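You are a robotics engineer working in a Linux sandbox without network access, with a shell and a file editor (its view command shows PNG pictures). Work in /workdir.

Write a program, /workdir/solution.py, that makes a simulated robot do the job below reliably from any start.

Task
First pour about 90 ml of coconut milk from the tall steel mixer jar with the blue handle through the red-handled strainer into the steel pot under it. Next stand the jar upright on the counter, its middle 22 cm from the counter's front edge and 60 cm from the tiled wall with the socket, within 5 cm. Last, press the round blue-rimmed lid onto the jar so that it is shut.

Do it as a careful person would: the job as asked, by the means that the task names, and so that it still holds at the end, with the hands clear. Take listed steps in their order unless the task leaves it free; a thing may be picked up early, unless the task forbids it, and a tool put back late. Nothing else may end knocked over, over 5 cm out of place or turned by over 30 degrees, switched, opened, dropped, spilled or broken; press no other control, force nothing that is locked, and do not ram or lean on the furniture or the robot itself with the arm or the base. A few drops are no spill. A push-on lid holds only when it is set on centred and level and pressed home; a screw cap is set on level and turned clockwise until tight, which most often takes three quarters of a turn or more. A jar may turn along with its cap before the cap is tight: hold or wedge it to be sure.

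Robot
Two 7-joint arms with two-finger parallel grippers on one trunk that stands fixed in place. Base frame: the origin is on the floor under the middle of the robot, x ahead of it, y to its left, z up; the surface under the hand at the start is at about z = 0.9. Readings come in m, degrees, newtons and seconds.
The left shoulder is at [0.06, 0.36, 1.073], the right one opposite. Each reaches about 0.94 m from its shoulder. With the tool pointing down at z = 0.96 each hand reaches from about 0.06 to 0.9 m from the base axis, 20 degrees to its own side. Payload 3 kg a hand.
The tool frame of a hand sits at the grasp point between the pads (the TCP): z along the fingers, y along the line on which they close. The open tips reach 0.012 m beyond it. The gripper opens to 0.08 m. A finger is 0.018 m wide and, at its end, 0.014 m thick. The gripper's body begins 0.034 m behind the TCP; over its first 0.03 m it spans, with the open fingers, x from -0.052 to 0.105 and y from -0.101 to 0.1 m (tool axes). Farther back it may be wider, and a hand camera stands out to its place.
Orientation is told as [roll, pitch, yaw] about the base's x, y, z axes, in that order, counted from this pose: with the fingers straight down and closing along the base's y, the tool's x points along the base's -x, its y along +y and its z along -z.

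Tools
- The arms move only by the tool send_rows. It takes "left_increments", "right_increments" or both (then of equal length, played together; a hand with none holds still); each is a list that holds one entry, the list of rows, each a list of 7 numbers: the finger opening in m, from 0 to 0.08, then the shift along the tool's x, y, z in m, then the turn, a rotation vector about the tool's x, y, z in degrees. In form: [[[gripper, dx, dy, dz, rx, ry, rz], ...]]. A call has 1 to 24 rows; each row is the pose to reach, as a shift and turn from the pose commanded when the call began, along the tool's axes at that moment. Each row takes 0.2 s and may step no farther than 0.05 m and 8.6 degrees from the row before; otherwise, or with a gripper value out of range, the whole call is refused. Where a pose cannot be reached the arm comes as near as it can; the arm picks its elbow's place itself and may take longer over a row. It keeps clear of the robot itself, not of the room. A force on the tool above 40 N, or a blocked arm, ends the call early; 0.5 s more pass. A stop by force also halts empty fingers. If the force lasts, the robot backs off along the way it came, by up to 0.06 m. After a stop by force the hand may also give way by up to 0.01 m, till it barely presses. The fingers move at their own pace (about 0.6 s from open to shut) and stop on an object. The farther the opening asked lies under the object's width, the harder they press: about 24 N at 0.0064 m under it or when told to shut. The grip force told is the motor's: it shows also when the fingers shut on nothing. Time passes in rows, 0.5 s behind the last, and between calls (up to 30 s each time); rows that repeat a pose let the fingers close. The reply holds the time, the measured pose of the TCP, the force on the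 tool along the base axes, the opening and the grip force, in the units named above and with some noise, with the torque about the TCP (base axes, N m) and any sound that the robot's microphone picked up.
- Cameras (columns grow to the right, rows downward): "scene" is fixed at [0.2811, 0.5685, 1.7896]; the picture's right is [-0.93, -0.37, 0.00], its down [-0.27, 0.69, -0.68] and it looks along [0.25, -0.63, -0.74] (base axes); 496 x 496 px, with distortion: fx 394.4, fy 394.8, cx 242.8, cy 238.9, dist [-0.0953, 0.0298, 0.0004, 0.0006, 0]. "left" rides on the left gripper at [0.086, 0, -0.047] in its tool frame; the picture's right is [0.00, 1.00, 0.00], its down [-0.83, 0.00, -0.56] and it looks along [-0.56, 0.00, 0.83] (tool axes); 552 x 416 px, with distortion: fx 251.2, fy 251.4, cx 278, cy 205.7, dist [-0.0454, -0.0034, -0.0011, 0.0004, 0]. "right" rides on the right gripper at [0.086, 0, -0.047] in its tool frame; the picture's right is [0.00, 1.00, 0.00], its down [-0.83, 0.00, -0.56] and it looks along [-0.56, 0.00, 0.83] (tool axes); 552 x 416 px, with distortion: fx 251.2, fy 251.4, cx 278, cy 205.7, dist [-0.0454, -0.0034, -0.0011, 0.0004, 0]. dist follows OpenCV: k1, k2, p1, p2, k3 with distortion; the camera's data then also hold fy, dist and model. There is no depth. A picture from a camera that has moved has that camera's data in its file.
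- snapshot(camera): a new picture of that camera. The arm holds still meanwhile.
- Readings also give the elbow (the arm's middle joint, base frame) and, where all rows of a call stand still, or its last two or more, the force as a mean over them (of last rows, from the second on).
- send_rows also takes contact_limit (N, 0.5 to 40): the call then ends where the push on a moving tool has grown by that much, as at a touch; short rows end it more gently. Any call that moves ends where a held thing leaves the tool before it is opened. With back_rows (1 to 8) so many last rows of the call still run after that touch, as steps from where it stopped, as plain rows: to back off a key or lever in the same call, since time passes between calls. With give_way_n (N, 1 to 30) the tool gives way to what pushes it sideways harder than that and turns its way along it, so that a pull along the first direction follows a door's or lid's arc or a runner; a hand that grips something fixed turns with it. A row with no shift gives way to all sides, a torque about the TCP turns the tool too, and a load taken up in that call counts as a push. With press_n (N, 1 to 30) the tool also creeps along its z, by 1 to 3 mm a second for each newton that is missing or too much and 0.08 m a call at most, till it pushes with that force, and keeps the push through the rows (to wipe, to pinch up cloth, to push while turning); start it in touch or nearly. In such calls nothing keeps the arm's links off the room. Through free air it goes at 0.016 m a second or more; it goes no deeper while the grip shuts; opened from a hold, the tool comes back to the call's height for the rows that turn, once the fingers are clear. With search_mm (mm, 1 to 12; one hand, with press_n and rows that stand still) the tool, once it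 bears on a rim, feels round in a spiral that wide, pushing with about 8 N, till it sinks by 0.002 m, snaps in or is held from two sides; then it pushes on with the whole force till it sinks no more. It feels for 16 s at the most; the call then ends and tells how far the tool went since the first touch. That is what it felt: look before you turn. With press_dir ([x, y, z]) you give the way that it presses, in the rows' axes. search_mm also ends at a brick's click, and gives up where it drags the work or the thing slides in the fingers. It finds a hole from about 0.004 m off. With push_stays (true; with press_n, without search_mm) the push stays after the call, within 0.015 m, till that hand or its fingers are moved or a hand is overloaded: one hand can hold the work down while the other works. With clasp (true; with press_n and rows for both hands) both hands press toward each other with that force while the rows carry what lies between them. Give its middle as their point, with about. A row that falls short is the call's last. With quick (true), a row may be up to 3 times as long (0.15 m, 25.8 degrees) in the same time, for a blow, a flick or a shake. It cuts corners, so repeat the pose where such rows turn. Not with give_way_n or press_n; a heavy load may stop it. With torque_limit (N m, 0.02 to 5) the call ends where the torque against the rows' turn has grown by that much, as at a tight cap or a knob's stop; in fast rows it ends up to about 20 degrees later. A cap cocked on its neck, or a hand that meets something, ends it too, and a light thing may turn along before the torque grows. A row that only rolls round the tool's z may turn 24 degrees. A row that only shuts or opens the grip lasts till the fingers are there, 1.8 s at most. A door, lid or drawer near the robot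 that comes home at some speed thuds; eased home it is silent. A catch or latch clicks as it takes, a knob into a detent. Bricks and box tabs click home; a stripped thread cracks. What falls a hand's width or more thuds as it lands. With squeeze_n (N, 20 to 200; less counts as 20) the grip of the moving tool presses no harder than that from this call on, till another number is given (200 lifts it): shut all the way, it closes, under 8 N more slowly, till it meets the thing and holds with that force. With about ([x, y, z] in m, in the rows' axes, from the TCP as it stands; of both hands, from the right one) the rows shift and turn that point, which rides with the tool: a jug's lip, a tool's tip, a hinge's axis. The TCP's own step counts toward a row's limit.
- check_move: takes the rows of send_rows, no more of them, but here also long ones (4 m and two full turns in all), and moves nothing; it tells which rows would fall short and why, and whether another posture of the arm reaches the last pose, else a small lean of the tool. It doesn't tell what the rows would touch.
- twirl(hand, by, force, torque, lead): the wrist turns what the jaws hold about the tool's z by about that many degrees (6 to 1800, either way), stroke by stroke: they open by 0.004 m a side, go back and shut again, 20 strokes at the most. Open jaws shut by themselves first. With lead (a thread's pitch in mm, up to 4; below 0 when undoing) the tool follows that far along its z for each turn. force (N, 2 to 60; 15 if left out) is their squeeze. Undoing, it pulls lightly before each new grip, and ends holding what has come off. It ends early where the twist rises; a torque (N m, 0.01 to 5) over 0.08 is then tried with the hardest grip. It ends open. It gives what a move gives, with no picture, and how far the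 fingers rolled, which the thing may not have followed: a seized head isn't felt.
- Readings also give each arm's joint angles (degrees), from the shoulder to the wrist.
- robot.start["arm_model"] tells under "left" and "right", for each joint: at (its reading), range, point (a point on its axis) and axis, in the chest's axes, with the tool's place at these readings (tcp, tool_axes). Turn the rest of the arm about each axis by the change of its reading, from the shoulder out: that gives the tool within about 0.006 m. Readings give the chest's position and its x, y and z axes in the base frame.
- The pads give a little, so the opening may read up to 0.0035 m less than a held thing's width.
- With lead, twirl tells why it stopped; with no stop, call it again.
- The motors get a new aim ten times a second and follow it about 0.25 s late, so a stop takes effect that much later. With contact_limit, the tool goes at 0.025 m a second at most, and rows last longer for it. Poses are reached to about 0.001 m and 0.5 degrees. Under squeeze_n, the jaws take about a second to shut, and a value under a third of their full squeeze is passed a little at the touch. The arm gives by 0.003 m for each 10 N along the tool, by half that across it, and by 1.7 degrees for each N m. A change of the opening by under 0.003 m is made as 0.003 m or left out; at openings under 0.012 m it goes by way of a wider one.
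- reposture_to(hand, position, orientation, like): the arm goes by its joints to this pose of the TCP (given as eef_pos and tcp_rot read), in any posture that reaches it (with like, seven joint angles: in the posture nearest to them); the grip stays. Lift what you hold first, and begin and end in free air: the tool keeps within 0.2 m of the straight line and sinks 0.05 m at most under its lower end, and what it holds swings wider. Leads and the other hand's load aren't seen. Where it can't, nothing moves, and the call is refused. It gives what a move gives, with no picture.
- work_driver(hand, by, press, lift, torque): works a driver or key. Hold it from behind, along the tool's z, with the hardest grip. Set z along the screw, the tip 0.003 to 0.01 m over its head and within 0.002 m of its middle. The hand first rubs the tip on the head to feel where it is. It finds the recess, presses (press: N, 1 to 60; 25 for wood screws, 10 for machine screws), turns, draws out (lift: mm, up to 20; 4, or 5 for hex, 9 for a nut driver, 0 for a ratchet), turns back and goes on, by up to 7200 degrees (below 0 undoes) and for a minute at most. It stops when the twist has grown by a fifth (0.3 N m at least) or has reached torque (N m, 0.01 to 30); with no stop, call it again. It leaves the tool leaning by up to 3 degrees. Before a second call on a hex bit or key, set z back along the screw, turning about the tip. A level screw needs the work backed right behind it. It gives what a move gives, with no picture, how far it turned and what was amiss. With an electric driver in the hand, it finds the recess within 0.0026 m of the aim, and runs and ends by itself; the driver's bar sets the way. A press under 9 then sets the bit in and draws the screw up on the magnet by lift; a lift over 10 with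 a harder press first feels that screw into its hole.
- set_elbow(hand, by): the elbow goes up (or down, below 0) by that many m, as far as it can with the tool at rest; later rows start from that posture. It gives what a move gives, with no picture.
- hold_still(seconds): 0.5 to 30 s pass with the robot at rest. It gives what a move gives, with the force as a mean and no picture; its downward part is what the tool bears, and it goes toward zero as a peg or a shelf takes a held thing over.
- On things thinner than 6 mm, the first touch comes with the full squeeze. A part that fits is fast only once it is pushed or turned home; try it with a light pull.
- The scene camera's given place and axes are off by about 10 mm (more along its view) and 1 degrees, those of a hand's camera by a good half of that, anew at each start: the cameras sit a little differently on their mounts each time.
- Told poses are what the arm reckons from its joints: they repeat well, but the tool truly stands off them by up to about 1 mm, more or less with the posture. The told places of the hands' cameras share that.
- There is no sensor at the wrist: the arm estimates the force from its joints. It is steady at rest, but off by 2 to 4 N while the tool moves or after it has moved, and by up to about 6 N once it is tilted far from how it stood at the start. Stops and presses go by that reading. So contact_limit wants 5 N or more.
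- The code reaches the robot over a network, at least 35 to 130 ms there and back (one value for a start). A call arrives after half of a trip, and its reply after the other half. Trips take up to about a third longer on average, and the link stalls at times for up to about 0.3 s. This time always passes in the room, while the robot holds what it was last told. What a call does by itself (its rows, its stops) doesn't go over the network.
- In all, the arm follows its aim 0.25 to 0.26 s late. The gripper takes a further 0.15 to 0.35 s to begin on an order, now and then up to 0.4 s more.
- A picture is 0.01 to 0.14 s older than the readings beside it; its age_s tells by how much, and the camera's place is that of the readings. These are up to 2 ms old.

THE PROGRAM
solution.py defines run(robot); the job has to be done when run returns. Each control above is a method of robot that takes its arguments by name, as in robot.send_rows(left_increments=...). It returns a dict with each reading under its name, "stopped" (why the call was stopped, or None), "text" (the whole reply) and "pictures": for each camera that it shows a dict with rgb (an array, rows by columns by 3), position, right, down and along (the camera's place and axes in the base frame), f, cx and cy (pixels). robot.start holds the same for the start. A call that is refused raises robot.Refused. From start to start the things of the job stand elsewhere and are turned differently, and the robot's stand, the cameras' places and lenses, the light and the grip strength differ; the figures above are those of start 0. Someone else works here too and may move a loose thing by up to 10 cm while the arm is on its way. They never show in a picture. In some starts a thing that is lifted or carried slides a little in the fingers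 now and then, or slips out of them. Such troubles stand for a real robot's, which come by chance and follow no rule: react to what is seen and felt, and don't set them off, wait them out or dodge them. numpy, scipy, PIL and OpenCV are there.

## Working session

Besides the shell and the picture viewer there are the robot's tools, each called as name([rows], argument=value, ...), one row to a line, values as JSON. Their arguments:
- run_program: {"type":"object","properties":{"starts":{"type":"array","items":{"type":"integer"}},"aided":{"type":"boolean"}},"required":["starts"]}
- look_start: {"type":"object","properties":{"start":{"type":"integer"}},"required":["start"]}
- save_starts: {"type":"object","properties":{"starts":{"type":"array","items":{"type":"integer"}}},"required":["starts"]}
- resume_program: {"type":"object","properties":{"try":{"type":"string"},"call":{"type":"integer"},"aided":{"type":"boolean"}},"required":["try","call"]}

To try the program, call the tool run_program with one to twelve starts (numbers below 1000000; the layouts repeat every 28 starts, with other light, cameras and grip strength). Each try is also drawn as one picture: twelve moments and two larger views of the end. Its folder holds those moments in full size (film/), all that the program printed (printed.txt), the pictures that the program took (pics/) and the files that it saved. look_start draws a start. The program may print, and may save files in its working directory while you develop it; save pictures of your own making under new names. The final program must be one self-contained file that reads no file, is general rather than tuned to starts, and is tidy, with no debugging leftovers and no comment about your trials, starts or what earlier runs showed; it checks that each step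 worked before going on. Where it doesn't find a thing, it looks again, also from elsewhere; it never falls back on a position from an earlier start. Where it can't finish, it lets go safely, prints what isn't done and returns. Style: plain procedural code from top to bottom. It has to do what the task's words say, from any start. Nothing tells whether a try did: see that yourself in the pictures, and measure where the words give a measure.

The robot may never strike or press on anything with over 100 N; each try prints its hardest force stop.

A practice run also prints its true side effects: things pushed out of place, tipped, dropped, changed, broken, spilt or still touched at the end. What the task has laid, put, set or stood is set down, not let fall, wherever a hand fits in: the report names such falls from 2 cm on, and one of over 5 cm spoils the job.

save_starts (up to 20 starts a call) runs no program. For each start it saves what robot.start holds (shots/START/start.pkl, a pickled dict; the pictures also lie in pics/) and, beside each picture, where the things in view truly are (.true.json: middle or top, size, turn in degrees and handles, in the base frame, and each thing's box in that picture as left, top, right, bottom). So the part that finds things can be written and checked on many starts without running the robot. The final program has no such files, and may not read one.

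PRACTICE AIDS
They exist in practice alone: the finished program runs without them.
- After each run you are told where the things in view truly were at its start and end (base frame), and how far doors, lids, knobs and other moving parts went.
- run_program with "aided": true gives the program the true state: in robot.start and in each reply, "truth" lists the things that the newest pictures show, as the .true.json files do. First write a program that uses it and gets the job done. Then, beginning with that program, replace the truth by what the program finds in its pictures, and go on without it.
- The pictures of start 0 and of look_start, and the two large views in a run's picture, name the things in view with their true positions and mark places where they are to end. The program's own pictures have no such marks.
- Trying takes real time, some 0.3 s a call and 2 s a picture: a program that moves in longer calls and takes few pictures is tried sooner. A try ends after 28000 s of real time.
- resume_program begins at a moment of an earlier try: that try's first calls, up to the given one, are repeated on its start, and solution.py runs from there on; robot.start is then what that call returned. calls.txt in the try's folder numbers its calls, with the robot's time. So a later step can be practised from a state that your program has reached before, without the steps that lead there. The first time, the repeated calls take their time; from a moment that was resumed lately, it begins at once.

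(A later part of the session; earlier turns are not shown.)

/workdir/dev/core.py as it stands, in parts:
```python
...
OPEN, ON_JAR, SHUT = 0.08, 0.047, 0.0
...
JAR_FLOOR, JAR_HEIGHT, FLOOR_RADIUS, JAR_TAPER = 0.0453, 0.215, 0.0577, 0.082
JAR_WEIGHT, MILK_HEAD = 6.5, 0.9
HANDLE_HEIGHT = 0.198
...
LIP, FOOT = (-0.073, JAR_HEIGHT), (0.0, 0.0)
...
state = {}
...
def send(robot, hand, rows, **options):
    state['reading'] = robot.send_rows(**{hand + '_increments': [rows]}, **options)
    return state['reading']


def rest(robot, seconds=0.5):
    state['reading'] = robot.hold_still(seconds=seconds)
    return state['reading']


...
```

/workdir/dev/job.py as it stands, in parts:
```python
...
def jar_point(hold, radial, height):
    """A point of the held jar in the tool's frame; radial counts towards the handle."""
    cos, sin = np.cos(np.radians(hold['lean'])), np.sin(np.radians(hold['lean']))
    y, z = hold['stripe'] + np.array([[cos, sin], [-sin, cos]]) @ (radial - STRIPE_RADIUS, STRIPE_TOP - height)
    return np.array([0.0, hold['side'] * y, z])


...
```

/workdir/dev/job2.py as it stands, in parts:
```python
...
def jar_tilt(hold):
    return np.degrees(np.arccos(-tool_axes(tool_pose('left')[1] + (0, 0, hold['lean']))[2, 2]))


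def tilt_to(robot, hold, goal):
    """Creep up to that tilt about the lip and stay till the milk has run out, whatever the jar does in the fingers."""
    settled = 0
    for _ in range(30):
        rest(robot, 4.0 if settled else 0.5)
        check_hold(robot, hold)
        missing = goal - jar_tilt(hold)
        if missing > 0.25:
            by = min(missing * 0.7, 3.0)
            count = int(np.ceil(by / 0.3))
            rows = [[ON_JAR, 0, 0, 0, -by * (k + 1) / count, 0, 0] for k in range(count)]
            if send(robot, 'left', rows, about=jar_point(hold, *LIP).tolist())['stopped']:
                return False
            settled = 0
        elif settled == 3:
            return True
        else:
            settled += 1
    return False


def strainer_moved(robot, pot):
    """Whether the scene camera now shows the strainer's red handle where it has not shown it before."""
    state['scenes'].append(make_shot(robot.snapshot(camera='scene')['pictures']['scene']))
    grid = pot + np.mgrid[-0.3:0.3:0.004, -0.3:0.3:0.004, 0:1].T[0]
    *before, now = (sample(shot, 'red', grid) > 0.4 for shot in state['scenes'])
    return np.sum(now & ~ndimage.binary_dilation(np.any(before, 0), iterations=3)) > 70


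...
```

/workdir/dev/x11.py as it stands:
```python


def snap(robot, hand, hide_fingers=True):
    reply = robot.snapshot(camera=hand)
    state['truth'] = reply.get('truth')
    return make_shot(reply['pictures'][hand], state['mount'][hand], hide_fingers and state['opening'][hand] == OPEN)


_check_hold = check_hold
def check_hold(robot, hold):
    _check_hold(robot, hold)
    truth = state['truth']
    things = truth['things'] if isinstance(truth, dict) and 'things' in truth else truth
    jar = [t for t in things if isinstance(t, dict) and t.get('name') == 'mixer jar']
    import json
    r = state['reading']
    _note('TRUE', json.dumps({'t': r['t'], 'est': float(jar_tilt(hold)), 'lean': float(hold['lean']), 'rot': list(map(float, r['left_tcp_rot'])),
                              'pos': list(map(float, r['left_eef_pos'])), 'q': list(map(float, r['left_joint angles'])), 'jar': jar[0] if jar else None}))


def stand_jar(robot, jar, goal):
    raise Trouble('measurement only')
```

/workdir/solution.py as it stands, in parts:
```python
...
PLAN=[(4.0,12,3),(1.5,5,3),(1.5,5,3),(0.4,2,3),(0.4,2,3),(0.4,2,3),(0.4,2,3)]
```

View /tmp/a.png

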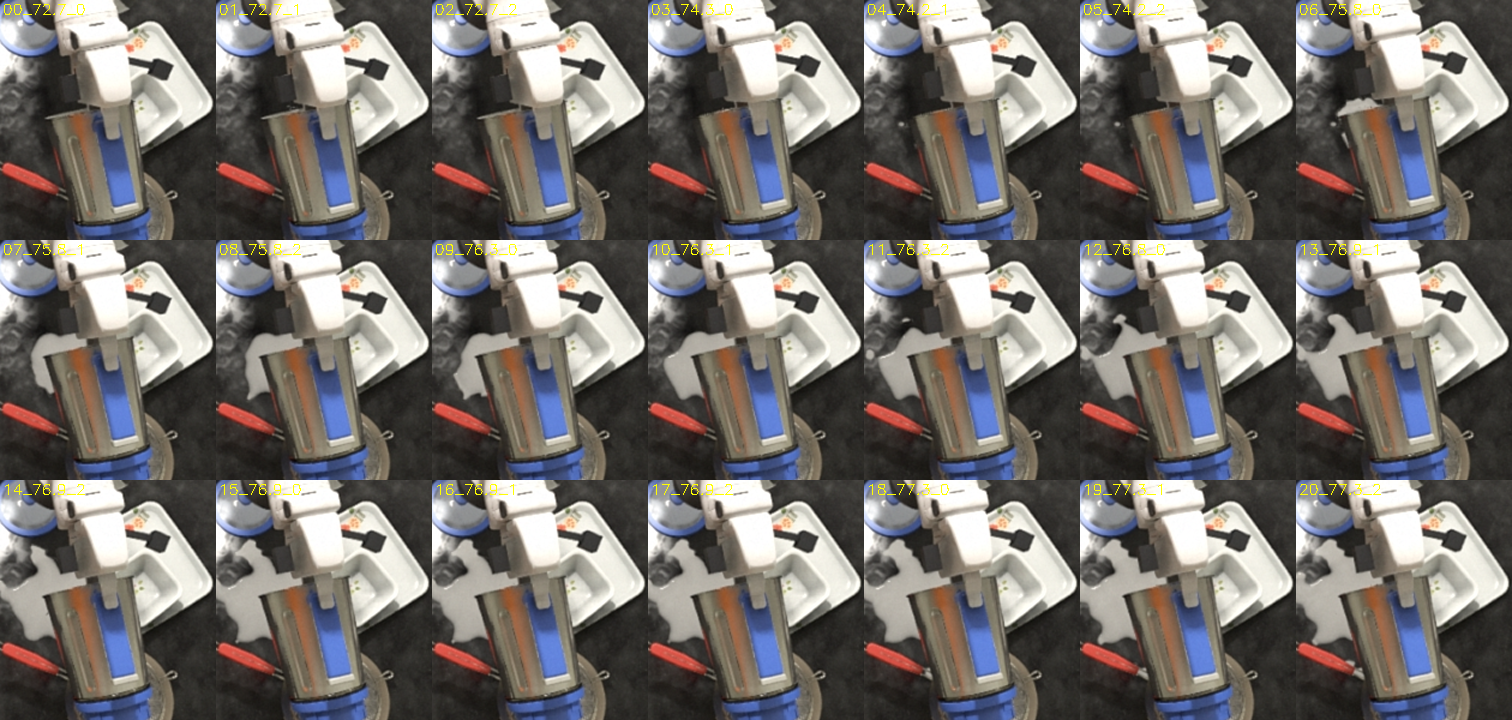

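```bash
cd /workdir && cat > dev/x14.py <<'EOF'


def run(robot):
    state.update(reading=robot.start, opening={'left': ON_JAR, 'right': OPEN})
    hold = {'side': 1, 'lean': 3.6, 'stripe': np.array([0.0182, 0.003])}
    def turn(angles):
        send(robot, 'left', [[ON_JAR, 0, 0, 0, -float(a), 0, 0] for a in angles], about=jar_point(hold, *LIP).tolist())
        print('%.0f' % state['reading']['t'], state['reading']['left_tcp_rot'], end='; ')
    rest(robot)
    for step in PLAN:
        if np.ndim(step): turn(step)
        else: rest(robot, step)
    turn(np.linspace(-2, -10, 5))
    rest(robot, 3)
ramp = lambda by, n: by * np.arange(1, n + 1) / n
rock = lambda by, n=24: -by * np.sin(np.pi * np.arange(1, n + 1) / n) ** 2
EOF
(cat dev/core.py dev/job.py dev/job2.py dev/x14.py; echo "PLAN=[ramp(8.6,24),3]+[rock(0.4,6),3]*5") > solution.py
```

```text
(no output)
```

resume_program(try="047_start17", call=69)

```text
start 17: the program ran to its end; ended at 129 s after 15 calls; force stops 0; side effects: jar tipped; spilled 75 ml or g; jar is still touched; something was spilt; picture: runs/054_start17/film.png
truly, at the start (base frame, m): mixer jar middle [0.425, -0.023, 1.008], turned -115.0 degrees; steel pot middle [0.813, 0.161, 0.95], turned -90.0 degrees; black granite counter top [0.7, 0.1, 0.9], turned -90.0 degrees; steel tumbler middle [0.644, -0.287, 0.953], turned -90.0 degrees; jar safety pin middle [0.892, -0.17, 1.079], slid to -0.0 (shut 0.0, open 0.004); mixer speed dial middle [0.824, -0.156, 0.989], turned to -0.0 degrees (shut 0.0, open 105.0); mixer coupler middle [0.928, -0.202, 1.084], turned to -0.0 degrees (shut 0.0, open 360.0); peeled garlic clove middle [0.53, -0.431, 0.908]; garlic bowl middle [0.52, -0.43, 0.912], turned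 -90.0 degrees; peeled garlic clove middle [0.51, -0.428, 0.908]; mixer cord middle [0.797, -0.323, 0.918]; mixer jar lid middle [0.36, 0.2, 0.925], turned -90.0 degrees; mixer reset button middle [0.89, -0.096, 0.986], slid to -0.0 (shut 0.0, open 0.003); mixer grinder middle [0.928, -0.202, 1.0], turned -132.0 degrees
truly, at the end (base frame, m): mixer jar middle [0.747, 0.135, 1.168], turned -16.0 degrees; steel pot middle [0.813, 0.161, 0.95], turned -90.0 degrees; black granite counter top [0.7, 0.1, 0.9], turned -90.0 degrees; strainer middle [0.747, 0.106, 0.976], turned -139.0 degrees; mixer plug middle [0.56, -0.673, 1.11], turned 180.0 degrees; peeled garlic clove middle [0.51, -0.428, 0.908]; garlic bowl middle [0.52, -0.43, 0.912], turned -90.0 degrees; peeled garlic clove middle [0.53, -0.431, 0.908]; coconut pulp middle [0.811, 0.16, 0.967]; square bowl middle [0.641, 0.317, 0.932], turned -79.0 degrees; mixer reset button middle [0.89, -0.096, 0.986], slid to -0.0 (shut 0.0, open 0.003); jar safety pin middle [0.892, -0.17, 1.079], slid to -0.0 (shut 0.0, open 0.004); square plate middle [0.596, 0.356, 0.908], turned -85.0 degrees; mixer speed dial middle [0.824, -0.156, 0.989], turned to -0.0 degrees (shut 0.0, open 105.0); steel tumbler middle [0.644, -0.287, 0.953], turned -90.0 degrees
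truly, parts that move: jar safety pin slides from 0 (shut) to 4 (open) mm: -0 at the start, -0 to -0 on the way, -0 at the end; mixer speed dial turns from 0 (shut) to 105 (open) degrees: -0 at the start, -0 to -0 on the way, -0 at the end; mixer coupler turns from 0 (shut) to 360 (open) degrees: -0 at the start, -0 to -0 on the way, -0 at the end; mixer reset button slides from 0 (shut) to 3 (open) mm: -0 at the start, -0 to -0 on the way, -0 at the end
93 [77.5, -0.2, -104.3]; 99 [77.5, -0.3, -104.3]; 104 [77.5, -0.3, -104.3]; 109 [77.5, -0.3, -104.3]; 115 [77.5, -0.3, -104.3]; 120 [77.5, -0.3, -104.3]; 125 [67.7, 0.0, -104.6];
```

```bash
cd /workdir && (cat dev/core.py dev/job.py dev/job2.py dev/x14.py; echo "PLAN=[ramp(8.6,24),5]+[rock(2.0,20),5]*4") > solution.py
```

```text
(no output)
```

resume_program(try="047_start17", call=69)

```text
start 17: the program ran to its end; ended at 145 s after 13 calls; force stops 0; side effects: jar tipped; spilled 84 ml or g; jar is still touched; something was spilt; picture: runs/055_start17/film.png
truly, at the start (base frame, m): mixer jar middle [0.425, -0.023, 1.008], turned -115.0 degrees; steel pot middle [0.813, 0.161, 0.95], turned -90.0 degrees; black granite counter top [0.7, 0.1, 0.9], turned -90.0 degrees; steel tumbler middle [0.644, -0.287, 0.953], turned -90.0 degrees; jar safety pin middle [0.892, -0.17, 1.079], slid to -0.0 (shut 0.0, open 0.004); mixer speed dial middle [0.824, -0.156, 0.989], turned to -0.0 degrees (shut 0.0, open 105.0); mixer coupler middle [0.928, -0.202, 1.084], turned to -0.0 degrees (shut 0.0, open 360.0); peeled garlic clove middle [0.53, -0.431, 0.908]; garlic bowl middle [0.52, -0.43, 0.912], turned -90.0 degrees; peeled garlic clove middle [0.51, -0.428, 0.908]; mixer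 cord middle [0.797, -0.323, 0.918]; mixer jar lid middle [0.36, 0.2, 0.925], turned -90.0 degrees; mixer reset button middle [0.89, -0.096, 0.986], slid to -0.0 (shut 0.0, open 0.003); mixer grinder middle [0.928, -0.202, 1.0], turned -132.0 degrees
truly, at the end (base frame, m): mixer jar middle [0.744, 0.137, 1.165], turned -14.0 degrees; steel pot middle [0.813, 0.161, 0.95], turned -90.0 degrees; black granite counter top [0.7, 0.1, 0.9], turned -90.0 degrees; strainer middle [0.747, 0.106, 0.976], turned -139.0 degrees; mixer plug middle [0.56, -0.673, 1.11], turned 180.0 degrees; peeled garlic clove middle [0.51, -0.428, 0.908]; garlic bowl middle [0.52, -0.43, 0.912], turned -90.0 degrees; peeled garlic clove middle [0.53, -0.431, 0.908]; coconut pulp middle [0.811, 0.16, 0.967]; square bowl middle [0.641, 0.317, 0.932], turned -79.0 degrees; mixer reset button middle [0.89, -0.096, 0.986], slid to -0.0 (shut 0.0, open 0.003); jar safety pin middle [0.892, -0.17, 1.079], slid to -0.0 (shut 0.0, open 0.004); square plate middle [0.596, 0.356, 0.908], turned -85.0 degrees; mixer speed dial middle [0.824, -0.156, 0.989], turned to -0.0 degrees (shut 0.0, open 105.0); steel tumbler middle [0.644, -0.287, 0.953], turned -90.0 degrees
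truly, parts that move: jar safety pin slides from 0 (shut) to 4 (open) mm: -0 at the start, -0 to -0 on the way, -0 at the end; mixer speed dial turns from 0 (shut) to 105 (open) degrees: -0 at the start, -0 to -0 on the way, -0 at the end; mixer coupler turns from 0 (shut) to 360 (open) degrees: -0 at the start, -0 to -0 on the way, -0 at the end; mixer reset button slides from 0 (shut) to 3 (open) mm: -0 at the start, -0 to -0 on the way, -0 at the end
93 [77.5, -0.2, -104.3]; 104 [77.5, -0.1, -104.6]; 114 [77.4, 0.0, -104.5]; 124 [77.2, -0.1, -104.4]; 134 [77.3, -0.1, -104.5]; 141 [67.8, -0.2, -104.5];
```

```bash
cd /workdir && python - <<'EOF'
p='dev/job2.py'; s=open(p).read()
a=s.index('def tilt_to('); b=s.index('def strainer_moved')
s=s[:a]+'''def tilt_to(robot, hold, goal):
    """Creep up to that tilt about the lip, whatever the jar does in the fingers.

    There the jar is gently rocked a few times, so that no milk hangs back behind the lip."""
    rocked = 0
    for _ in range(30):
        rest(robot, 4.0 if rocked else 0.5)
        check_hold(robot, hold)
        missing = goal - jar_tilt(hold)
        if missing > (0.7 if rocked else 0.25):
            by = min(missing * 0.7, 3.0)
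            turns = np.linspace(0, by, int(np.ceil(by / 0.3)) + 1)[1:]
        elif rocked == 4:
            return True
        else:
            rocked += 1
            turns = np.cos(np.linspace(0, 2 * np.pi, 20)) - 1
        rows = [[ON_JAR, 0, 0, 0, -turn, 0, 0] for turn in turns.tolist()]
        if send(robot, 'left', rows, about=jar_point(hold, *LIP).tolist())['stopped']:
            return False
    return False


'''+s[b:]
open(p,'w').write(s)
EOF
sed -i 's/JAR_WEIGHT, MILK_HEAD = 6.5, 0.9/JAR_WEIGHT, MILK_HEAD = 6.5, 0.7/' dev/core.py
cat dev/core.py dev/job.py dev/job2.py dev/x8.py dev/x11.py dev/debug.py > solution.py
```

```text
(no output)
```

run_program(starts=[17,20102,20607,21112,120,20405,20203,21011], aided=true)

```text
start 17: the program ran to its end; ended at 185 s after 129 calls; force stops 0; side effects: spilled 88 ml or g; something was spilt; picture: runs/056_start17/film.png
truly, at the start (base frame, m): mixer jar middle [0.425, -0.023, 1.008], turned -115.0 degrees; steel pot middle [0.813, 0.161, 0.95], turned -90.0 degrees; black granite counter top [0.7, 0.1, 0.9], turned -90.0 degrees; steel tumbler middle [0.644, -0.287, 0.953], turned -90.0 degrees; jar safety pin middle [0.892, -0.17, 1.079], slid to -0.0 (shut 0.0, open 0.004); mixer speed dial middle [0.824, -0.156, 0.989], turned to -0.0 degrees (shut 0.0, open 105.0); mixer coupler middle [0.928, -0.202, 1.084], turned to -0.0 degrees (shut 0.0, open 360.0); peeled garlic clove middle [0.53, -0.431, 0.908]; garlic bowl middle [0.52, -0.43, 0.912], turned -90.0 degrees; peeled garlic clove middle [0.51, -0.428, 0.908]; mixer cord middle [0.797, -0.323, 0.918]; mixer jar lid middle [0.36, 0.2, 0.925], turned -90.0 degrees; mixer reset button middle [0.89, -0.096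, 0.986], slid to -0.0 (shut 0.0, open 0.003); mixer grinder middle [0.928, -0.202, 1.0], turned -132.0 degrees
truly, at the end (base frame, m): mixer jar middle [0.44, -0.086, 1.008], turned 39.0 degrees; steel pot middle [0.813, 0.161, 0.95], turned -90.0 degrees; black granite counter top [0.7, 0.1, 0.9], turned -90.0 degrees; mixer plug middle [0.56, -0.673, 1.11], turned 180.0 degrees; peeled garlic clove middle [0.51, -0.428, 0.908]; garlic bowl middle [0.52, -0.43, 0.912], turned -90.0 degrees; peeled garlic clove middle [0.53, -0.431, 0.908]; mixer jar lid middle [0.36, 0.2, 0.925], turned -90.0 degrees; steel tumbler middle [0.644, -0.287, 0.953], turned -90.0 degrees; strainer middle [0.747, 0.106, 0.976], turned -139.0 degrees; chilli paste bowl middle [0.535, 0.297, 0.918], turned -90.0 degrees
truly, parts that move: jar safety pin slides from 0 (shut) to 4 (open) mm: -0 at the start, -0 to -0 on the way, -0 at the end; mixer speed dial turns from 0 (shut) to 105 (open) degrees: -0 at the start, -0 to -0 on the way, -0 at the end; mixer coupler turns from 0 (shut) to 360 (open) degrees: -0 at the start, -0 to -0 on the way, -0 at the end; mixer reset button slides from 0 (shut) to 3 (open) mm: -0 at the start, -0 to -0 on the way, -0 at the end; socket switch turns from -8 (shut) to 8 (open) degrees: 8 at the start, 8 to 8 on the way, 8 at the end
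Not done: standing the jar at its place, shutting the jar (measurement only).

start 20102: the program ran to its end; ended at 91 s after 72 calls; force stops 0; side effects: jar tipped; spilled 18 ml or g; something was spilt; picture: runs/056_start20102/film.png
truly, at the start (base frame, m): mixer jar middle [0.419, -0.025, 1.008], turned -6.0 degrees; steel pot middle [0.813, 0.161, 0.95], turned -90.0 degrees; black granite counter top [0.7, 0.1, 0.9], turned -90.0 degrees; steel tumbler middle [0.644, -0.287, 0.953], turned -90.0 degrees; chilli paste bowl middle [0.535, 0.297, 0.918], turned -90.0 degrees; mixer speed dial middle [0.824, -0.156, 0.989], turned to -0.0 degrees (shut 0.0, open 105.0); mixer jar lid middle [0.36, 0.2, 0.925], turned -90.0 degrees; square bowl middle [0.641, 0.317, 0.932], turned -79.0 degrees; peeled garlic clove middle [0.51, -0.428, 0.908]; garlic bowl middle [0.52, -0.43, 0.912], turned -90.0 degrees; peeled garlic clove middle [0.53, -0.431, 0.908]; square plate middle [0.596, 0.356, 0.908], turned -85.0 degrees; mixer coupler middle [0.928, -0.202, 1.084], turned to -0.0 degrees (shut 0.0, open 360.0)
truly, at the end (base frame, m): mixer jar middle [0.517, -0.038, 0.994], turned -10.0 degrees; steel pot middle [0.813, 0.161, 0.95], turned -90.0 degrees; black granite counter top [0.7, 0.1, 0.9], turned -90.0 degrees; mixer plug middle [0.56, -0.673, 1.11], turned 180.0 degrees; peeled garlic clove middle [0.51, -0.428, 0.908]; garlic bowl middle [0.52, -0.43, 0.912], turned -90.0 degrees; peeled garlic clove middle [0.53, -0.431, 0.908]; top right counter unit drawer middle [0.453, -0.445, 0.779], slid to 0.0 (shut 0.0, open 0.475); steel tumbler middle [0.644, -0.287, 0.953], turned -90.0 degrees
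truly, parts that move: mixer speed dial turns from 0 (shut) to 105 (open) degrees: -0 at the start, -0 to -0 on the way, -0 at the end; mixer coupler turns from 0 (shut) to 360 (open) degrees: -0 at the start, -0 to -0 on the way, -0 at the end; top right counter unit drawer slides from 0 (shut) to 475 (open) mm: 0 at the start, 0 to 0 on the way, 0 at the end; socket switch turns from -8 (shut) to 8 (open) degrees: 8 at the start, 8 to 8 on the way, 8 at the end
Not done: pouring the milk, standing the jar at its place, shutting the jar (the jar is nowhere to be seen).

start 20607: the program ran to its end; ended at 179 s after 127 calls; force stops 0; side effects: spilled 74 ml or g; something was spilt; picture: runs/056_start20607/film.png
truly, at the start (base frame, m): mixer jar middle [0.397, -0.049, 1.008], turned -62.0 degrees; steel pot middle [0.813, 0.161, 0.95], turned -90.0 degrees; black granite counter top [0.7, 0.1, 0.9], turned -90.0 degrees; chilli paste bowl middle [0.535, 0.297, 0.918], turned -90.0 degrees; mixer jar lid middle [0.36, 0.2, 0.925], turned -90.0 degrees; square bowl middle [0.641, 0.317, 0.932], turned -78.0 degrees; square plate middle [0.596, 0.356, 0.908], turned -85.0 degrees; strainer middle [0.747, 0.106, 0.976], turned -139.0 degrees
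truly, at the end (base frame, m): mixer jar middle [0.44, -0.097, 1.008], turned 40.0 degrees; steel pot middle [0.813, 0.161, 0.95], turned -90.0 degrees; black granite counter top [0.7, 0.1, 0.9], turned -90.0 degrees; mixer plug middle [0.56, -0.673, 1.11], turned -180.0 degrees; peeled garlic clove middle [0.51, -0.428, 0.908]; garlic bowl middle [0.52, -0.43, 0.912], turned -90.0 degrees; peeled garlic clove middle [0.53, -0.431, 0.908]; mixer jar lid middle [0.36, 0.2, 0.925], turned -90.0 degrees; steel tumbler middle [0.644, -0.287, 0.953], turned -90.0 degrees; strainer middle [0.747, 0.106, 0.976], turned -139.0 degrees; mixer speed dial middle [0.824, -0.156, 0.989], turned to -0.0 degrees (shut 0.0, open 105.0)
truly, parts that move: socket switch turns from -8 (shut) to 8 (open) degrees: 8 at the start, 8 to 8 on the way, 8 at the end; mixer speed dial turns from 0 (shut) to 105 (open) degrees: -0 at the start, -0 to -0 on the way, -0 at the end; mixer reset button slides from 0 (shut) to 3 (open) mm: -0 at the start, -0 to -0 on the way, -0 at the end
Not done: standing the jar at its place, shutting the jar (measurement only).

start 21112: the program ran to its end; ended at 182 s after 127 calls; force stops 0; side effects: spilled 82 ml or g; something was spilt; picture: runs/056_start21112/film.png
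truly, at the start (base frame, m): mixer jar middle [0.411, -0.024, 1.008], turned -84.0 degrees; steel pot middle [0.813, 0.161, 0.95], turned -90.0 degrees; black granite counter top [0.7, 0.1, 0.9], turned -90.0 degrees; chilli paste bowl middle [0.535, 0.297, 0.918], turned -90.0 degrees; square bowl middle [0.641, 0.317, 0.932], turned -78.0 degrees; steel tumbler middle [0.644, -0.287, 0.953], turned -90.0 degrees
truly, at the end (base frame, m): mixer jar middle [0.443, -0.086, 1.008], turned 39.0 degrees; steel pot middle [0.813, 0.161, 0.95], turned -90.0 degrees; black granite counter top [0.7, 0.1, 0.9], turned -90.0 degrees; socket switch middle [0.482, -0.68, 1.109], turned to 8.0 degrees (shut -8.0, open 8.0); mixer plug middle [0.56, -0.673, 1.11], turned -180.0 degrees; peeled garlic clove middle [0.51, -0.428, 0.908]; garlic bowl middle [0.52, -0.43, 0.912], turned -90.0 degrees; peeled garlic clove middle [0.53, -0.431, 0.908]; mixer jar lid middle [0.36, 0.2, 0.925], turned -90.0 degrees; steel tumbler middle [0.644, -0.287, 0.953], turned -90.0 degrees; strainer middle [0.747, 0.106, 0.976], turned -139.0 degrees; chilli paste bowl middle [0.535, 0.297, 0.918], turned -90.0 degrees; mixer speed dial middle [0.824, -0.156, 0.989], turned to -0.0 degrees (shut 0.0, open 105.0)
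truly, parts that move: socket switch turns from -8 (shut) to 8 (open) degrees: 8 at the start, 8 to 8 on the way, 8 at the end; mixer speed dial turns from 0 (shut) to 105 (open) degrees: -0 at the start, -0 to -0 on the way, -0 at the end; mixer reset button slides from 0 (shut) to 3 (open) mm: -0 at the start, -0 to -0 on the way, -0 at the end
Not done: standing the jar at its place, shutting the jar (measurement only).

start 120: the program ran to its end; ended at 184 s after 132 calls; force stops 0; side effects: spilled 102 ml or g; something was spilt; picture: runs/056_start120/film.png
truly, at the start (base frame, m): mixer jar middle [0.413, 0.06, 1.008], turned -17.0 degrees; steel pot middle [0.813, 0.211, 0.95], turned -90.0 degrees; black granite counter top [0.7, 0.15, 0.9], turned -90.0 degrees; square bowl middle [0.641, 0.367, 0.932], turned -79.0 degrees; chilli paste bowl middle [0.535, 0.347, 0.918], turned -90.0 degrees; square plate middle [0.596, 0.406, 0.908], turned -85.0 degrees; strainer middle [0.747, 0.156, 0.976], turned -139.0 degrees; steel tumbler middle [0.644, -0.237, 0.953], turned -90.0 degrees
truly, at the end (base frame, m): mixer jar middle [0.442, -0.026, 1.008], turned 40.0 degrees; steel pot middle [0.813, 0.211, 0.95], turned -90.0 degrees; black granite counter top [0.7, 0.15, 0.9], turned -90.0 degrees; socket switch middle [0.482, -0.63, 1.109], turned to 8.0 degrees (shut -8.0, open 8.0); peeled garlic clove middle [0.51, -0.378, 0.908]; garlic bowl middle [0.52, -0.38, 0.912], turned -90.0 degrees; mixer plug middle [0.56, -0.623, 1.11], turned 180.0 degrees; peeled garlic clove middle [0.53, -0.381, 0.908]; mixer jar lid middle [0.36, 0.25, 0.925], turned -90.0 degrees; top right counter unit drawer middle [0.453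, -0.395, 0.779], slid to 0.0 (shut 0.0, open 0.475); steel tumbler middle [0.644, -0.237, 0.953], turned -90.0 degrees; strainer middle [0.747, 0.156, 0.976], turned -139.0 degrees; chilli paste bowl middle [0.535, 0.347, 0.918], turned -90.0 degrees
truly, parts that move: socket switch turns from -8 (shut) to 8 (open) degrees: 8 at the start, 8 to 8 on the way, 8 at the end; mixer speed dial turns from 0 (shut) to 105 (open) degrees: -0 at the start, -0 to -0 on the way, -0 at the end; mixer reset button slides from 0 (shut) to 3 (open) mm: -0 at the start, -0 to -0 on the way, -0 at the end; top right counter unit drawer slides from 0 (shut) to 475 (open) mm: 0 at the start, 0 to 0 on the way, 0 at the end
Not done: standing the jar at its place, shutting the jar (measurement only).

start 20405: the program ran to its end; ended at 177 s after 132 calls; force stops 0; side effects: spilled 90 ml or g; something was spilt; picture: runs/056_start20405/film.png
truly, at the start (base frame, m): mixer jar middle [0.407, 0.07, 1.008], turned 12.0 degrees; steel pot middle [0.813, 0.211, 0.95], turned -90.0 degrees; black granite counter top [0.7, 0.15, 0.9], turned -90.0 degrees; square bowl middle [0.641, 0.367, 0.932], turned -78.0 degrees; chilli paste bowl middle [0.535, 0.347, 0.918], turned -90.0 degrees; square plate middle [0.596, 0.406, 0.908], turned -85.0 degrees; strainer middle [0.747, 0.156, 0.976], turned -139.0 degrees; mixer jar lid middle [0.36, 0.25, 0.925], turned -90.0 degrees; measuring jug middle [0.6, 0.685, 0.972], turned -110.0 degrees; coconut pulp middle [0.811, 0.21, 0.967]
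truly, at the end (base frame, m): mixer jar middle [0.438, -0.036, 1.008], turned 40.0 degrees; steel pot middle [0.813, 0.211, 0.95], turned -90.0 degrees; black granite counter top [0.7, 0.15, 0.9], turned -90.0 degrees; mixer plug middle [0.56, -0.623, 1.11], turned -180.0 degrees; peeled garlic clove middle [0.51, -0.378, 0.908]; garlic bowl middle [0.52, -0.38, 0.912], turned -90.0 degrees; peeled garlic clove middle [0.53, -0.381, 0.908]; mixer jar lid middle [0.36, 0.25, 0.925], turned -90.0 degrees; top right counter unit drawer middle [0.453, -0.395, 0.779], slid to 0.0 (shut 0.0, open 0.475); steel tumbler middle [0.644, -0.237, 0.953], turned -90.0 degrees; strainer middle [0.747, 0.156, 0.976], turned -139.0 degrees; chilli paste bowl middle [0.535, 0.347, 0.918], turned -90.0 degrees
truly, parts that move: top right counter unit drawer slides from 0 (shut) to 475 (open) mm: 0 at the start, 0 to 0 on the way, 0 at the end; socket switch turns from -8 (shut) to 8 (open) degrees: 8 at the start, 8 to 8 on the way, 8 at the end; mixer speed dial turns from 0 (shut) to 105 (open) degrees: -0 at the start, -0 to -0 on the way, -0 at the end; mixer reset button slides from 0 (shut) to 3 (open) mm: -0 at the start, -0 to -0 on the way, -0 at the end
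Not done: standing the jar at its place, shutting the jar (measurement only).

start 20203: the program ran to its end; ended at 289 s after 209 calls; force stops 0; side effects: spilled 87 ml or g; something was spilt; picture: runs/056_start20203/film.png
truly, at the start (base frame, m): mixer jar middle [0.428, -0.021, 1.008], turned 172.0 degrees; steel pot middle [0.813, 0.161, 0.95], turned -90.0 degrees; black granite counter top [0.7, 0.1, 0.9], turned -90.0 degrees; chilli paste bowl middle [0.535, 0.297, 0.918], turned -90.0 degrees; mixer jar lid middle [0.36, 0.2, 0.925], turned -90.0 degrees; square bowl middle [0.641, 0.317, 0.932], turned -78.0 degrees; square plate middle [0.596, 0.356, 0.908], turned -85.0 degrees; steel tumbler middle [0.644, -0.287, 0.953], turned -90.0 degrees; strainer middle [0.747, 0.106, 0.976], turned -139.0 degrees
truly, at the end (base frame, m): mixer jar middle [0.437, -0.09, 1.008], turned 40.0 degrees; steel pot middle [0.813, 0.161, 0.95], turned -90.0 degrees; black granite counter top [0.7, 0.1, 0.9], turned -90.0 degrees; mixer plug middle [0.56, -0.673, 1.11], turned -180.0 degrees; peeled garlic clove middle [0.51, -0.428, 0.908]; garlic bowl middle [0.52, -0.43, 0.912], turned -90.0 degrees; peeled garlic clove middle [0.53, -0.431, 0.908]; mixer jar lid middle [0.36, 0.2, 0.925], turned -90.0 degrees; steel tumbler middle [0.644, -0.287, 0.953], turned -90.0 degrees; strainer middle [0.747, 0.106, 0.976], turned -139.0 degrees; chilli paste bowl middle [0.535, 0.297, 0.918], turned -90.0 degrees
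truly, parts that move: socket switch turns from -8 (shut) to 8 (open) degrees: 8 at the start, 8 to 8 on the way, 8 at the end; mixer speed dial turns from 0 (shut) to 105 (open) degrees: -0 at the start, -0 to -0 on the way, -0 at the end; jar safety pin slides from 0 (shut) to 4 (open) mm: -0 at the start, -0 to -0 on the way, -0 at the end; mixer reset button slides from 0 (shut) to 3 (open) mm: -0 at the start, -0 to -0 on the way, -0 at the end
Not done: standing the jar at its place, shutting the jar (measurement only).

start 21011: the program ran to its end; ended at 182 s after 127 calls; force stops 0; side effects: spilled 84 ml or g; something was spilt; picture: runs/056_start21011/film.png
truly, at the start (base frame, m): mixer jar middle [0.409, -0.02, 1.008], turned -53.0 degrees; steel pot middle [0.813, 0.161, 0.95], turned -90.0 degrees; black granite counter top [0.7, 0.1, 0.9], turned -90.0 degrees; steel tumbler middle [0.644, -0.287, 0.953], turned -90.0 degrees; mixer speed dial middle [0.824, -0.156, 0.989], turned to -0.0 degrees (shut 0.0, open 105.0); square bowl middle [0.641, 0.317, 0.932], turned -79.0 degrees; chilli paste bowl middle [0.535, 0.297, 0.918], turned -90.0 degrees; square plate middle [0.596, 0.356, 0.908], turned -85.0 degrees; mixer coupler middle [0.928, -0.202, 1.084], turned to -0.0 degrees (shut 0.0, open 360.0); mixer reset button middle [0.89, -0.096, 0.986], slid to -0.0 (shut 0.0, open 0.003); strainer middle [0.747, 0.106, 0.976], turned -139.0 degrees; measuring jug middle [0.6, 0.635, 0.972], turned -110.0 degrees; mixer grinder middle [0.928, -0.202, 1.0], turned -132.0 degrees; mixer cord middle [0.797, -0.323, 0.918]; coconut pulp middle [0.811, 0.16, 0.967]; mixer jar lid middle [0.36, 0.2, 0.925], turned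 -90.0 degrees
truly, at the end (base frame, m): mixer jar middle [0.437, -0.085, 1.008], turned 40.0 degrees; steel pot middle [0.813, 0.161, 0.95], turned -90.0 degrees; black granite counter top [0.7, 0.1, 0.9], turned -90.0 degrees; mixer plug middle [0.56, -0.673, 1.11], turned 180.0 degrees; peeled garlic clove middle [0.51, -0.428, 0.908]; garlic bowl middle [0.52, -0.43, 0.912], turned -90.0 degrees; peeled garlic clove middle [0.53, -0.431, 0.908]; mixer jar lid middle [0.36, 0.2, 0.925], turned -90.0 degrees; top right counter unit drawer middle [0.453, -0.445, 0.779], slid to 0.0 (shut 0.0, open 0.475); steel tumbler middle [0.644, -0.287, 0.953], turned -90.0 degrees; strainer middle [0.747, 0.106, 0.976], turned -139.0 degrees; chilli paste bowl middle [0.535, 0.297, 0.918], turned -90.0 degrees
truly, parts that move: mixer speed dial turns from 0 (shut) to 105 (open) degrees: -0 at the start, -0 to -0 on the way, -0 at the end; mixer coupler turns from 0 (shut) to 360 (open) degrees: -0 at the start, -0 to -0 on the way, -0 at the end; mixer reset button slides from 0 (shut) to 3 (open) mm: -0 at the start, -0 to -0 on the way, -0 at the end; top right counter unit drawer slides from 0 (shut) to 475 (open) mm: 0 at the start, 0 to 0 on the way, 0 at the end; socket switch turns from -8 (shut) to 8 (open) degrees: 8 at the start, 8 to 8 on the way, 8 at the end
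Not done: standing the jar at its place, shutting the jar (measurement only).
```

```bash
cd /workdir; cat > dev/p4.py <<'EOF'
import sys,json,re,glob,numpy as np
for k in sys.argv[1:]:
  for d in sorted(glob.glob('runs/%s*'%k)):
    t=open(d+'/log.txt').read()
    print(d[5:], re.findall(r"'level': ([\d.]+)",t), re.findall(r"goal [\d.]+ got [\d.]+",t), re.findall(r"'upright': ([-\d.]+)",t)[-1:])
    R=[json.loads(l[5:]) for l in t.split('\n') if l.startswith('TRUE')]
    R=[r for r in R if r['jar'] and r['est']>60]
    if not R: continue
    lo=max(r['jar']['tilt']-0.5-r['est'] for r in R); hi=min(r['jar']['tilt']+0.5-r['est'] for r in R)
    S=[]
    for r in R:
        j=r['jar']; h=np.array(j['handles'][0])-j['centre']; a=np.degrees(np.arctan2(h[2],np.hypot(*h[:2])))
        if r['est']>72: S.append(159.85-a-r['est'])
    print('   true-est in [%.2f %.2f] by handle %.2f'%(lo,hi,np.mean(S)),' est:',' '.join('%.2f'%r['est'] for r in R if r['est']>78), '| top-foot',' '.join('%.0f'%(1000*np.diff(r['jar']['foot_top_z'])[0]) for r in R if r['est']>78))
EOF
python dev/p4.py 047 056; grep -v TRUE runs/056_start20102/log.txt | cut -c1-220
```

```text
047_start120 ['0.0598', '0.05126'] ['goal 80.78 got 80.71'] ['-0.015']
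   true-est in [-0.11 -0.00] by handle -0.11  est: 78.31 80.12 80.50 80.61 80.61 80.71 80.71 | top-foot 234 228 227 227 227 227 227
047_start17 ['0.05982', '0.05407'] ['goal 80.77 got 80.77'] ['-0.266']
   true-est in [-0.71 -0.30] by handle -0.48  est: 78.27 80.23 80.22 80.80 80.79 80.78 80.77 | top-foot 237 231 230 230 230 230 230
047_start20607 ['0.06031', '0.05173'] ['goal 80.48 got 80.61'] ['-0.429']
   true-est in [0.18 0.15] by handle 0.10  est: 78.35 80.06 80.05 80.64 80.63 80.63 80.61 | top-foot 235 230 230 228 228 228 228
056_start120 ['0.05987', '0.04912'] ['goal 80.54 got 80.75'] ['-0.139']
   true-est in [0.07 0.01] by handle -0.07  est: 78.21 79.82 80.23 80.22 80.73 80.91 80.49 80.69 80.75 | top-foot 234 229 227 227 227 225 227 226 226
056_start17 ['0.05968', '0.05147'] ['goal 80.66 got 80.56'] ['-0.118']
   true-est in [-0.20 -0.06] by handle 0.00  est: 78.35 79.84 80.43 80.70 80.50 80.56 80.56 | top-foot 236 231 230 229 231 230 230
056_start20102 ['0.06005'] [] ['0.0506']
056_start20203 ['0.05853', '0.05856', '0.05843', '0.04851'] ['goal 81.39 got 81.43'] ['-0.09']
   true-est in [0.20 0.06] by handle 0.20  est: 78.89 80.65 81.14 81.18 81.30 81.06 81.36 81.43 | top-foot 233 227 225 225 226 226 225 226
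056_start20405 ['0.05691', '0.04603'] ['goal 82.53 got 82.44'] ['0.027']
   true-est in [0.15 0.24] by handle 0.07  est: 79.56 81.35 82.23 82.22 82.43 82.79 82.77 82.46 82.44 | top-foot 230 224 222 222 221 220 219 221 221
056_start20607 ['0.06028', '0.05332'] ['goal 80.29 got 80.00'] ['-0.541']
   true-est in [0.06 0.11] by handle -0.13  est: 78.06 79.67 80.36 80.05 79.84 79.91 80.00 | top-foot 235 230 228 228 229 229 228
056_start21011 ['0.05813', '0.04855'] ['goal 81.65 got 81.45'] ['0.166']
   true-est in [0.04 0.05] by handle 0.11  est: 79.00 81.09 81.68 81.46 81.26 81.75 81.45 | top-foot 231 225 224 224 225 224 224
056_start21112 ['0.05882', '0.05078'] ['goal 81.20 got 80.98'] ['0.007']
   true-est in [0.23 -0.04] by handle -0.08  est: 78.74 80.54 81.15 81.03 81.50 81.37 80.98 | top-foot 233 227 226 226 225 225 227
8 park_by_wall [[0.3797, -0.7015, 0.9], [0.0035, -1.0, 0.0]]
14 find ('jar', [0.39, -0.022, 1.1135])
29 measure_jar ({'rim': [0.39334, -0.02125, 1.1135], 'bearing': 354.36866, 'level': 0.06005}, [2.3, -2.9, 5.6, -1.4, -4.5, 11.3])
38 find_goal [0.4291, -0.1014, 0.9]
46 find ('pot with the strainer', [0.81, 0.162, 1.0])
52 fit_rim ([-0.9, -1.2, -2.2], 62)
57 read_stripe (-0.15, [16.1, -2.5], 0.0799, [-95.7, -0.1, 0.2])
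61 read_stripe (2.23, [18.2, -1.5], 0.0571, [-95.6, -0.4, 0.4])
61 take_jar {'side': 1, 'bearing': -5.6313, 'upright': 0.0506, 'lean': 2.1756, 'stripe': [0.0182, -0.0015]}
63 send ('stopped in row 5 (left hand): the held thing left the tool; the commanded pose is now the measured one', None, [0.4855, -0.0303, 1.2055], 0.0469, [])
88 find RAISED Trouble('the jar is nowhere to be seen')
```

```bash
cd /workdir && cat > dev/p5.py <<'EOF'
import re,sys,glob,numpy as np
def vol(level):
    level=level-0.001; low=0.0577; high=low+0.082*(level-0.0453)
    v=1e6*np.pi*(level-0.0453)*(low*low+low*high+high*high)/3
    return max(v,28+v/2)
if len(sys.argv)==1:
    D=[(46.0,25),(46.1,28),(46.4,31),(46.8,35),(47.2,34),(48.3,40),(48.5,38),(48.55,41),(49.12,45),(50.78,49),(50.9,49),(51.0,53),(51.26,55),(51.4,56),(51.47,52),(51.73,55),(52.4,62),(52.7,63),(53.0,69),(53.2,69),(53.3,72),(53.5,77),(54.07,80),(54.1,81),(56.95,115),(57.1,117),(57.65,121),(58,125),(58.4,125),(58.8,131),(59.2,139),(59.7,140),(59.8,146),(60.05,147),(60.3,146)]
    e=np.array([vol(l/1000)-k for l,k in D]); print(np.round(e),e.mean(),e.std())
for k in sys.argv[1:]:
    G=[]
    for d in sorted(glob.glob('runs/%s_*/log.txt'%k)):
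        t=open(d).read(); L=[float(x) for x in re.findall(r"'level': ([\d.]+)",t)]
        if 'pour True' in t and len(L)>1:
            G.append(vol(L[0])-vol(L[-1])); print(d.split('/')[1],'%.0f->%.0f: %.0f'%(vol(L[0]),vol(L[-1]),G[-1]),re.findall(r"goal ([\d.]+) got ([\d.]+)",t),end=' | ')
    print('\n',k,'mean %.1f sd %.1f'%(np.mean(G),np.std(G)))
EOF
python dev/p5.py; python dev/p5.py 023 024 041 056
```

```text
[ 1. -1. -2. -4. -1. -2.  2. -1. -2.  3.  3. -0. -1. -1.  3.  2.  2.  5.
  2.  4.  2. -1.  2.  1. -2. -2. -0. -1.  4.  2. -2.  3. -2. -0.  3.] 0.5126964540139307 2.2449533343924166
023_start102 133->39: 94 [('81.13', '81.57')] | 023_start108 126->51: 75 [('81.58', '81.65')] | 023_start11 124->43: 82 [('81.64', '81.48')] | 023_start111 115->14: 101 [('82.25', '82.47')] | 023_start112 137->57: 79 [('80.91', '81.08')] | 023_start113 123->32: 91 [('81.75', '81.55')] | 023_start115 139->47: 92 [('80.74', '80.75')] | 023_start118 136->53: 83 [('80.96', '80.87')] | 023_start119 124->32: 92 [('81.65', '81.86')] | 023_start120 144->51: 93 [('80.48', '80.61')] | 023_start124 122->31: 91 [('81.78', '81.90')] | 
 023 mean 88.5 sd 7.4

 024 mean nan sd nan
041_start200 131->51: 80 [('81.24', '81.05')] | 041_start203 140->51: 89 [('80.71', '80.72')] | 041_start205 117->26: 91 [('82.13', '82.40')] | 041_start208 114->34: 80 [('82.32', '82.27')] | 041_start7008 128->53: 75 [('81.42', '81.30')] | 041_start9014 136->54: 82 [('80.93', '81.00')] | 
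 041 mean 82.9 sd 5.4
056_start120 145->43: 102 [('80.54', '80.75')] | 056_start17 143->55: 87 [('80.66', '80.56')] | 056_start20203 130->40: 91 [('81.39', '81.43')] | 056_start20405 113->27: 86 [('82.53', '82.44')] | 056_start20607 149->74: 75 [('80.29', '80.00')] | 056_start21011 126->40: 86 [('81.65', '81.45')] | 056_start21112 133->52: 82 [('81.20', '80.98')] | 
 056 mean 86.9 sd 7.6
numpy/_core/fromnumeric.py:3860: RuntimeWarning: Mean of empty slice.
  return _methods._mean(a, axis=axis, dtype=dtype,
numpy/_core/_methods.py:144: RuntimeWarning: invalid value encountered in scalar divide
  ret = ret.dtype.type(ret / rcount)
numpy/_core/_methods.py:222: RuntimeWarning: Degrees of freedom <= 0 for slice
  ret = _var(a, axis=axis, dtype=dtype, out=out, ddof=ddof,
numpy/_core/_methods.py:180: RuntimeWarning: invalid value encountered in divide
  arrmean = um.true_divide(arrmean, div, out=arrmean,
numpy/_core/_methods.py:214: RuntimeWarning: invalid value encountered in scalar divide
  ret = ret.dtype.type(ret / rcount)
```

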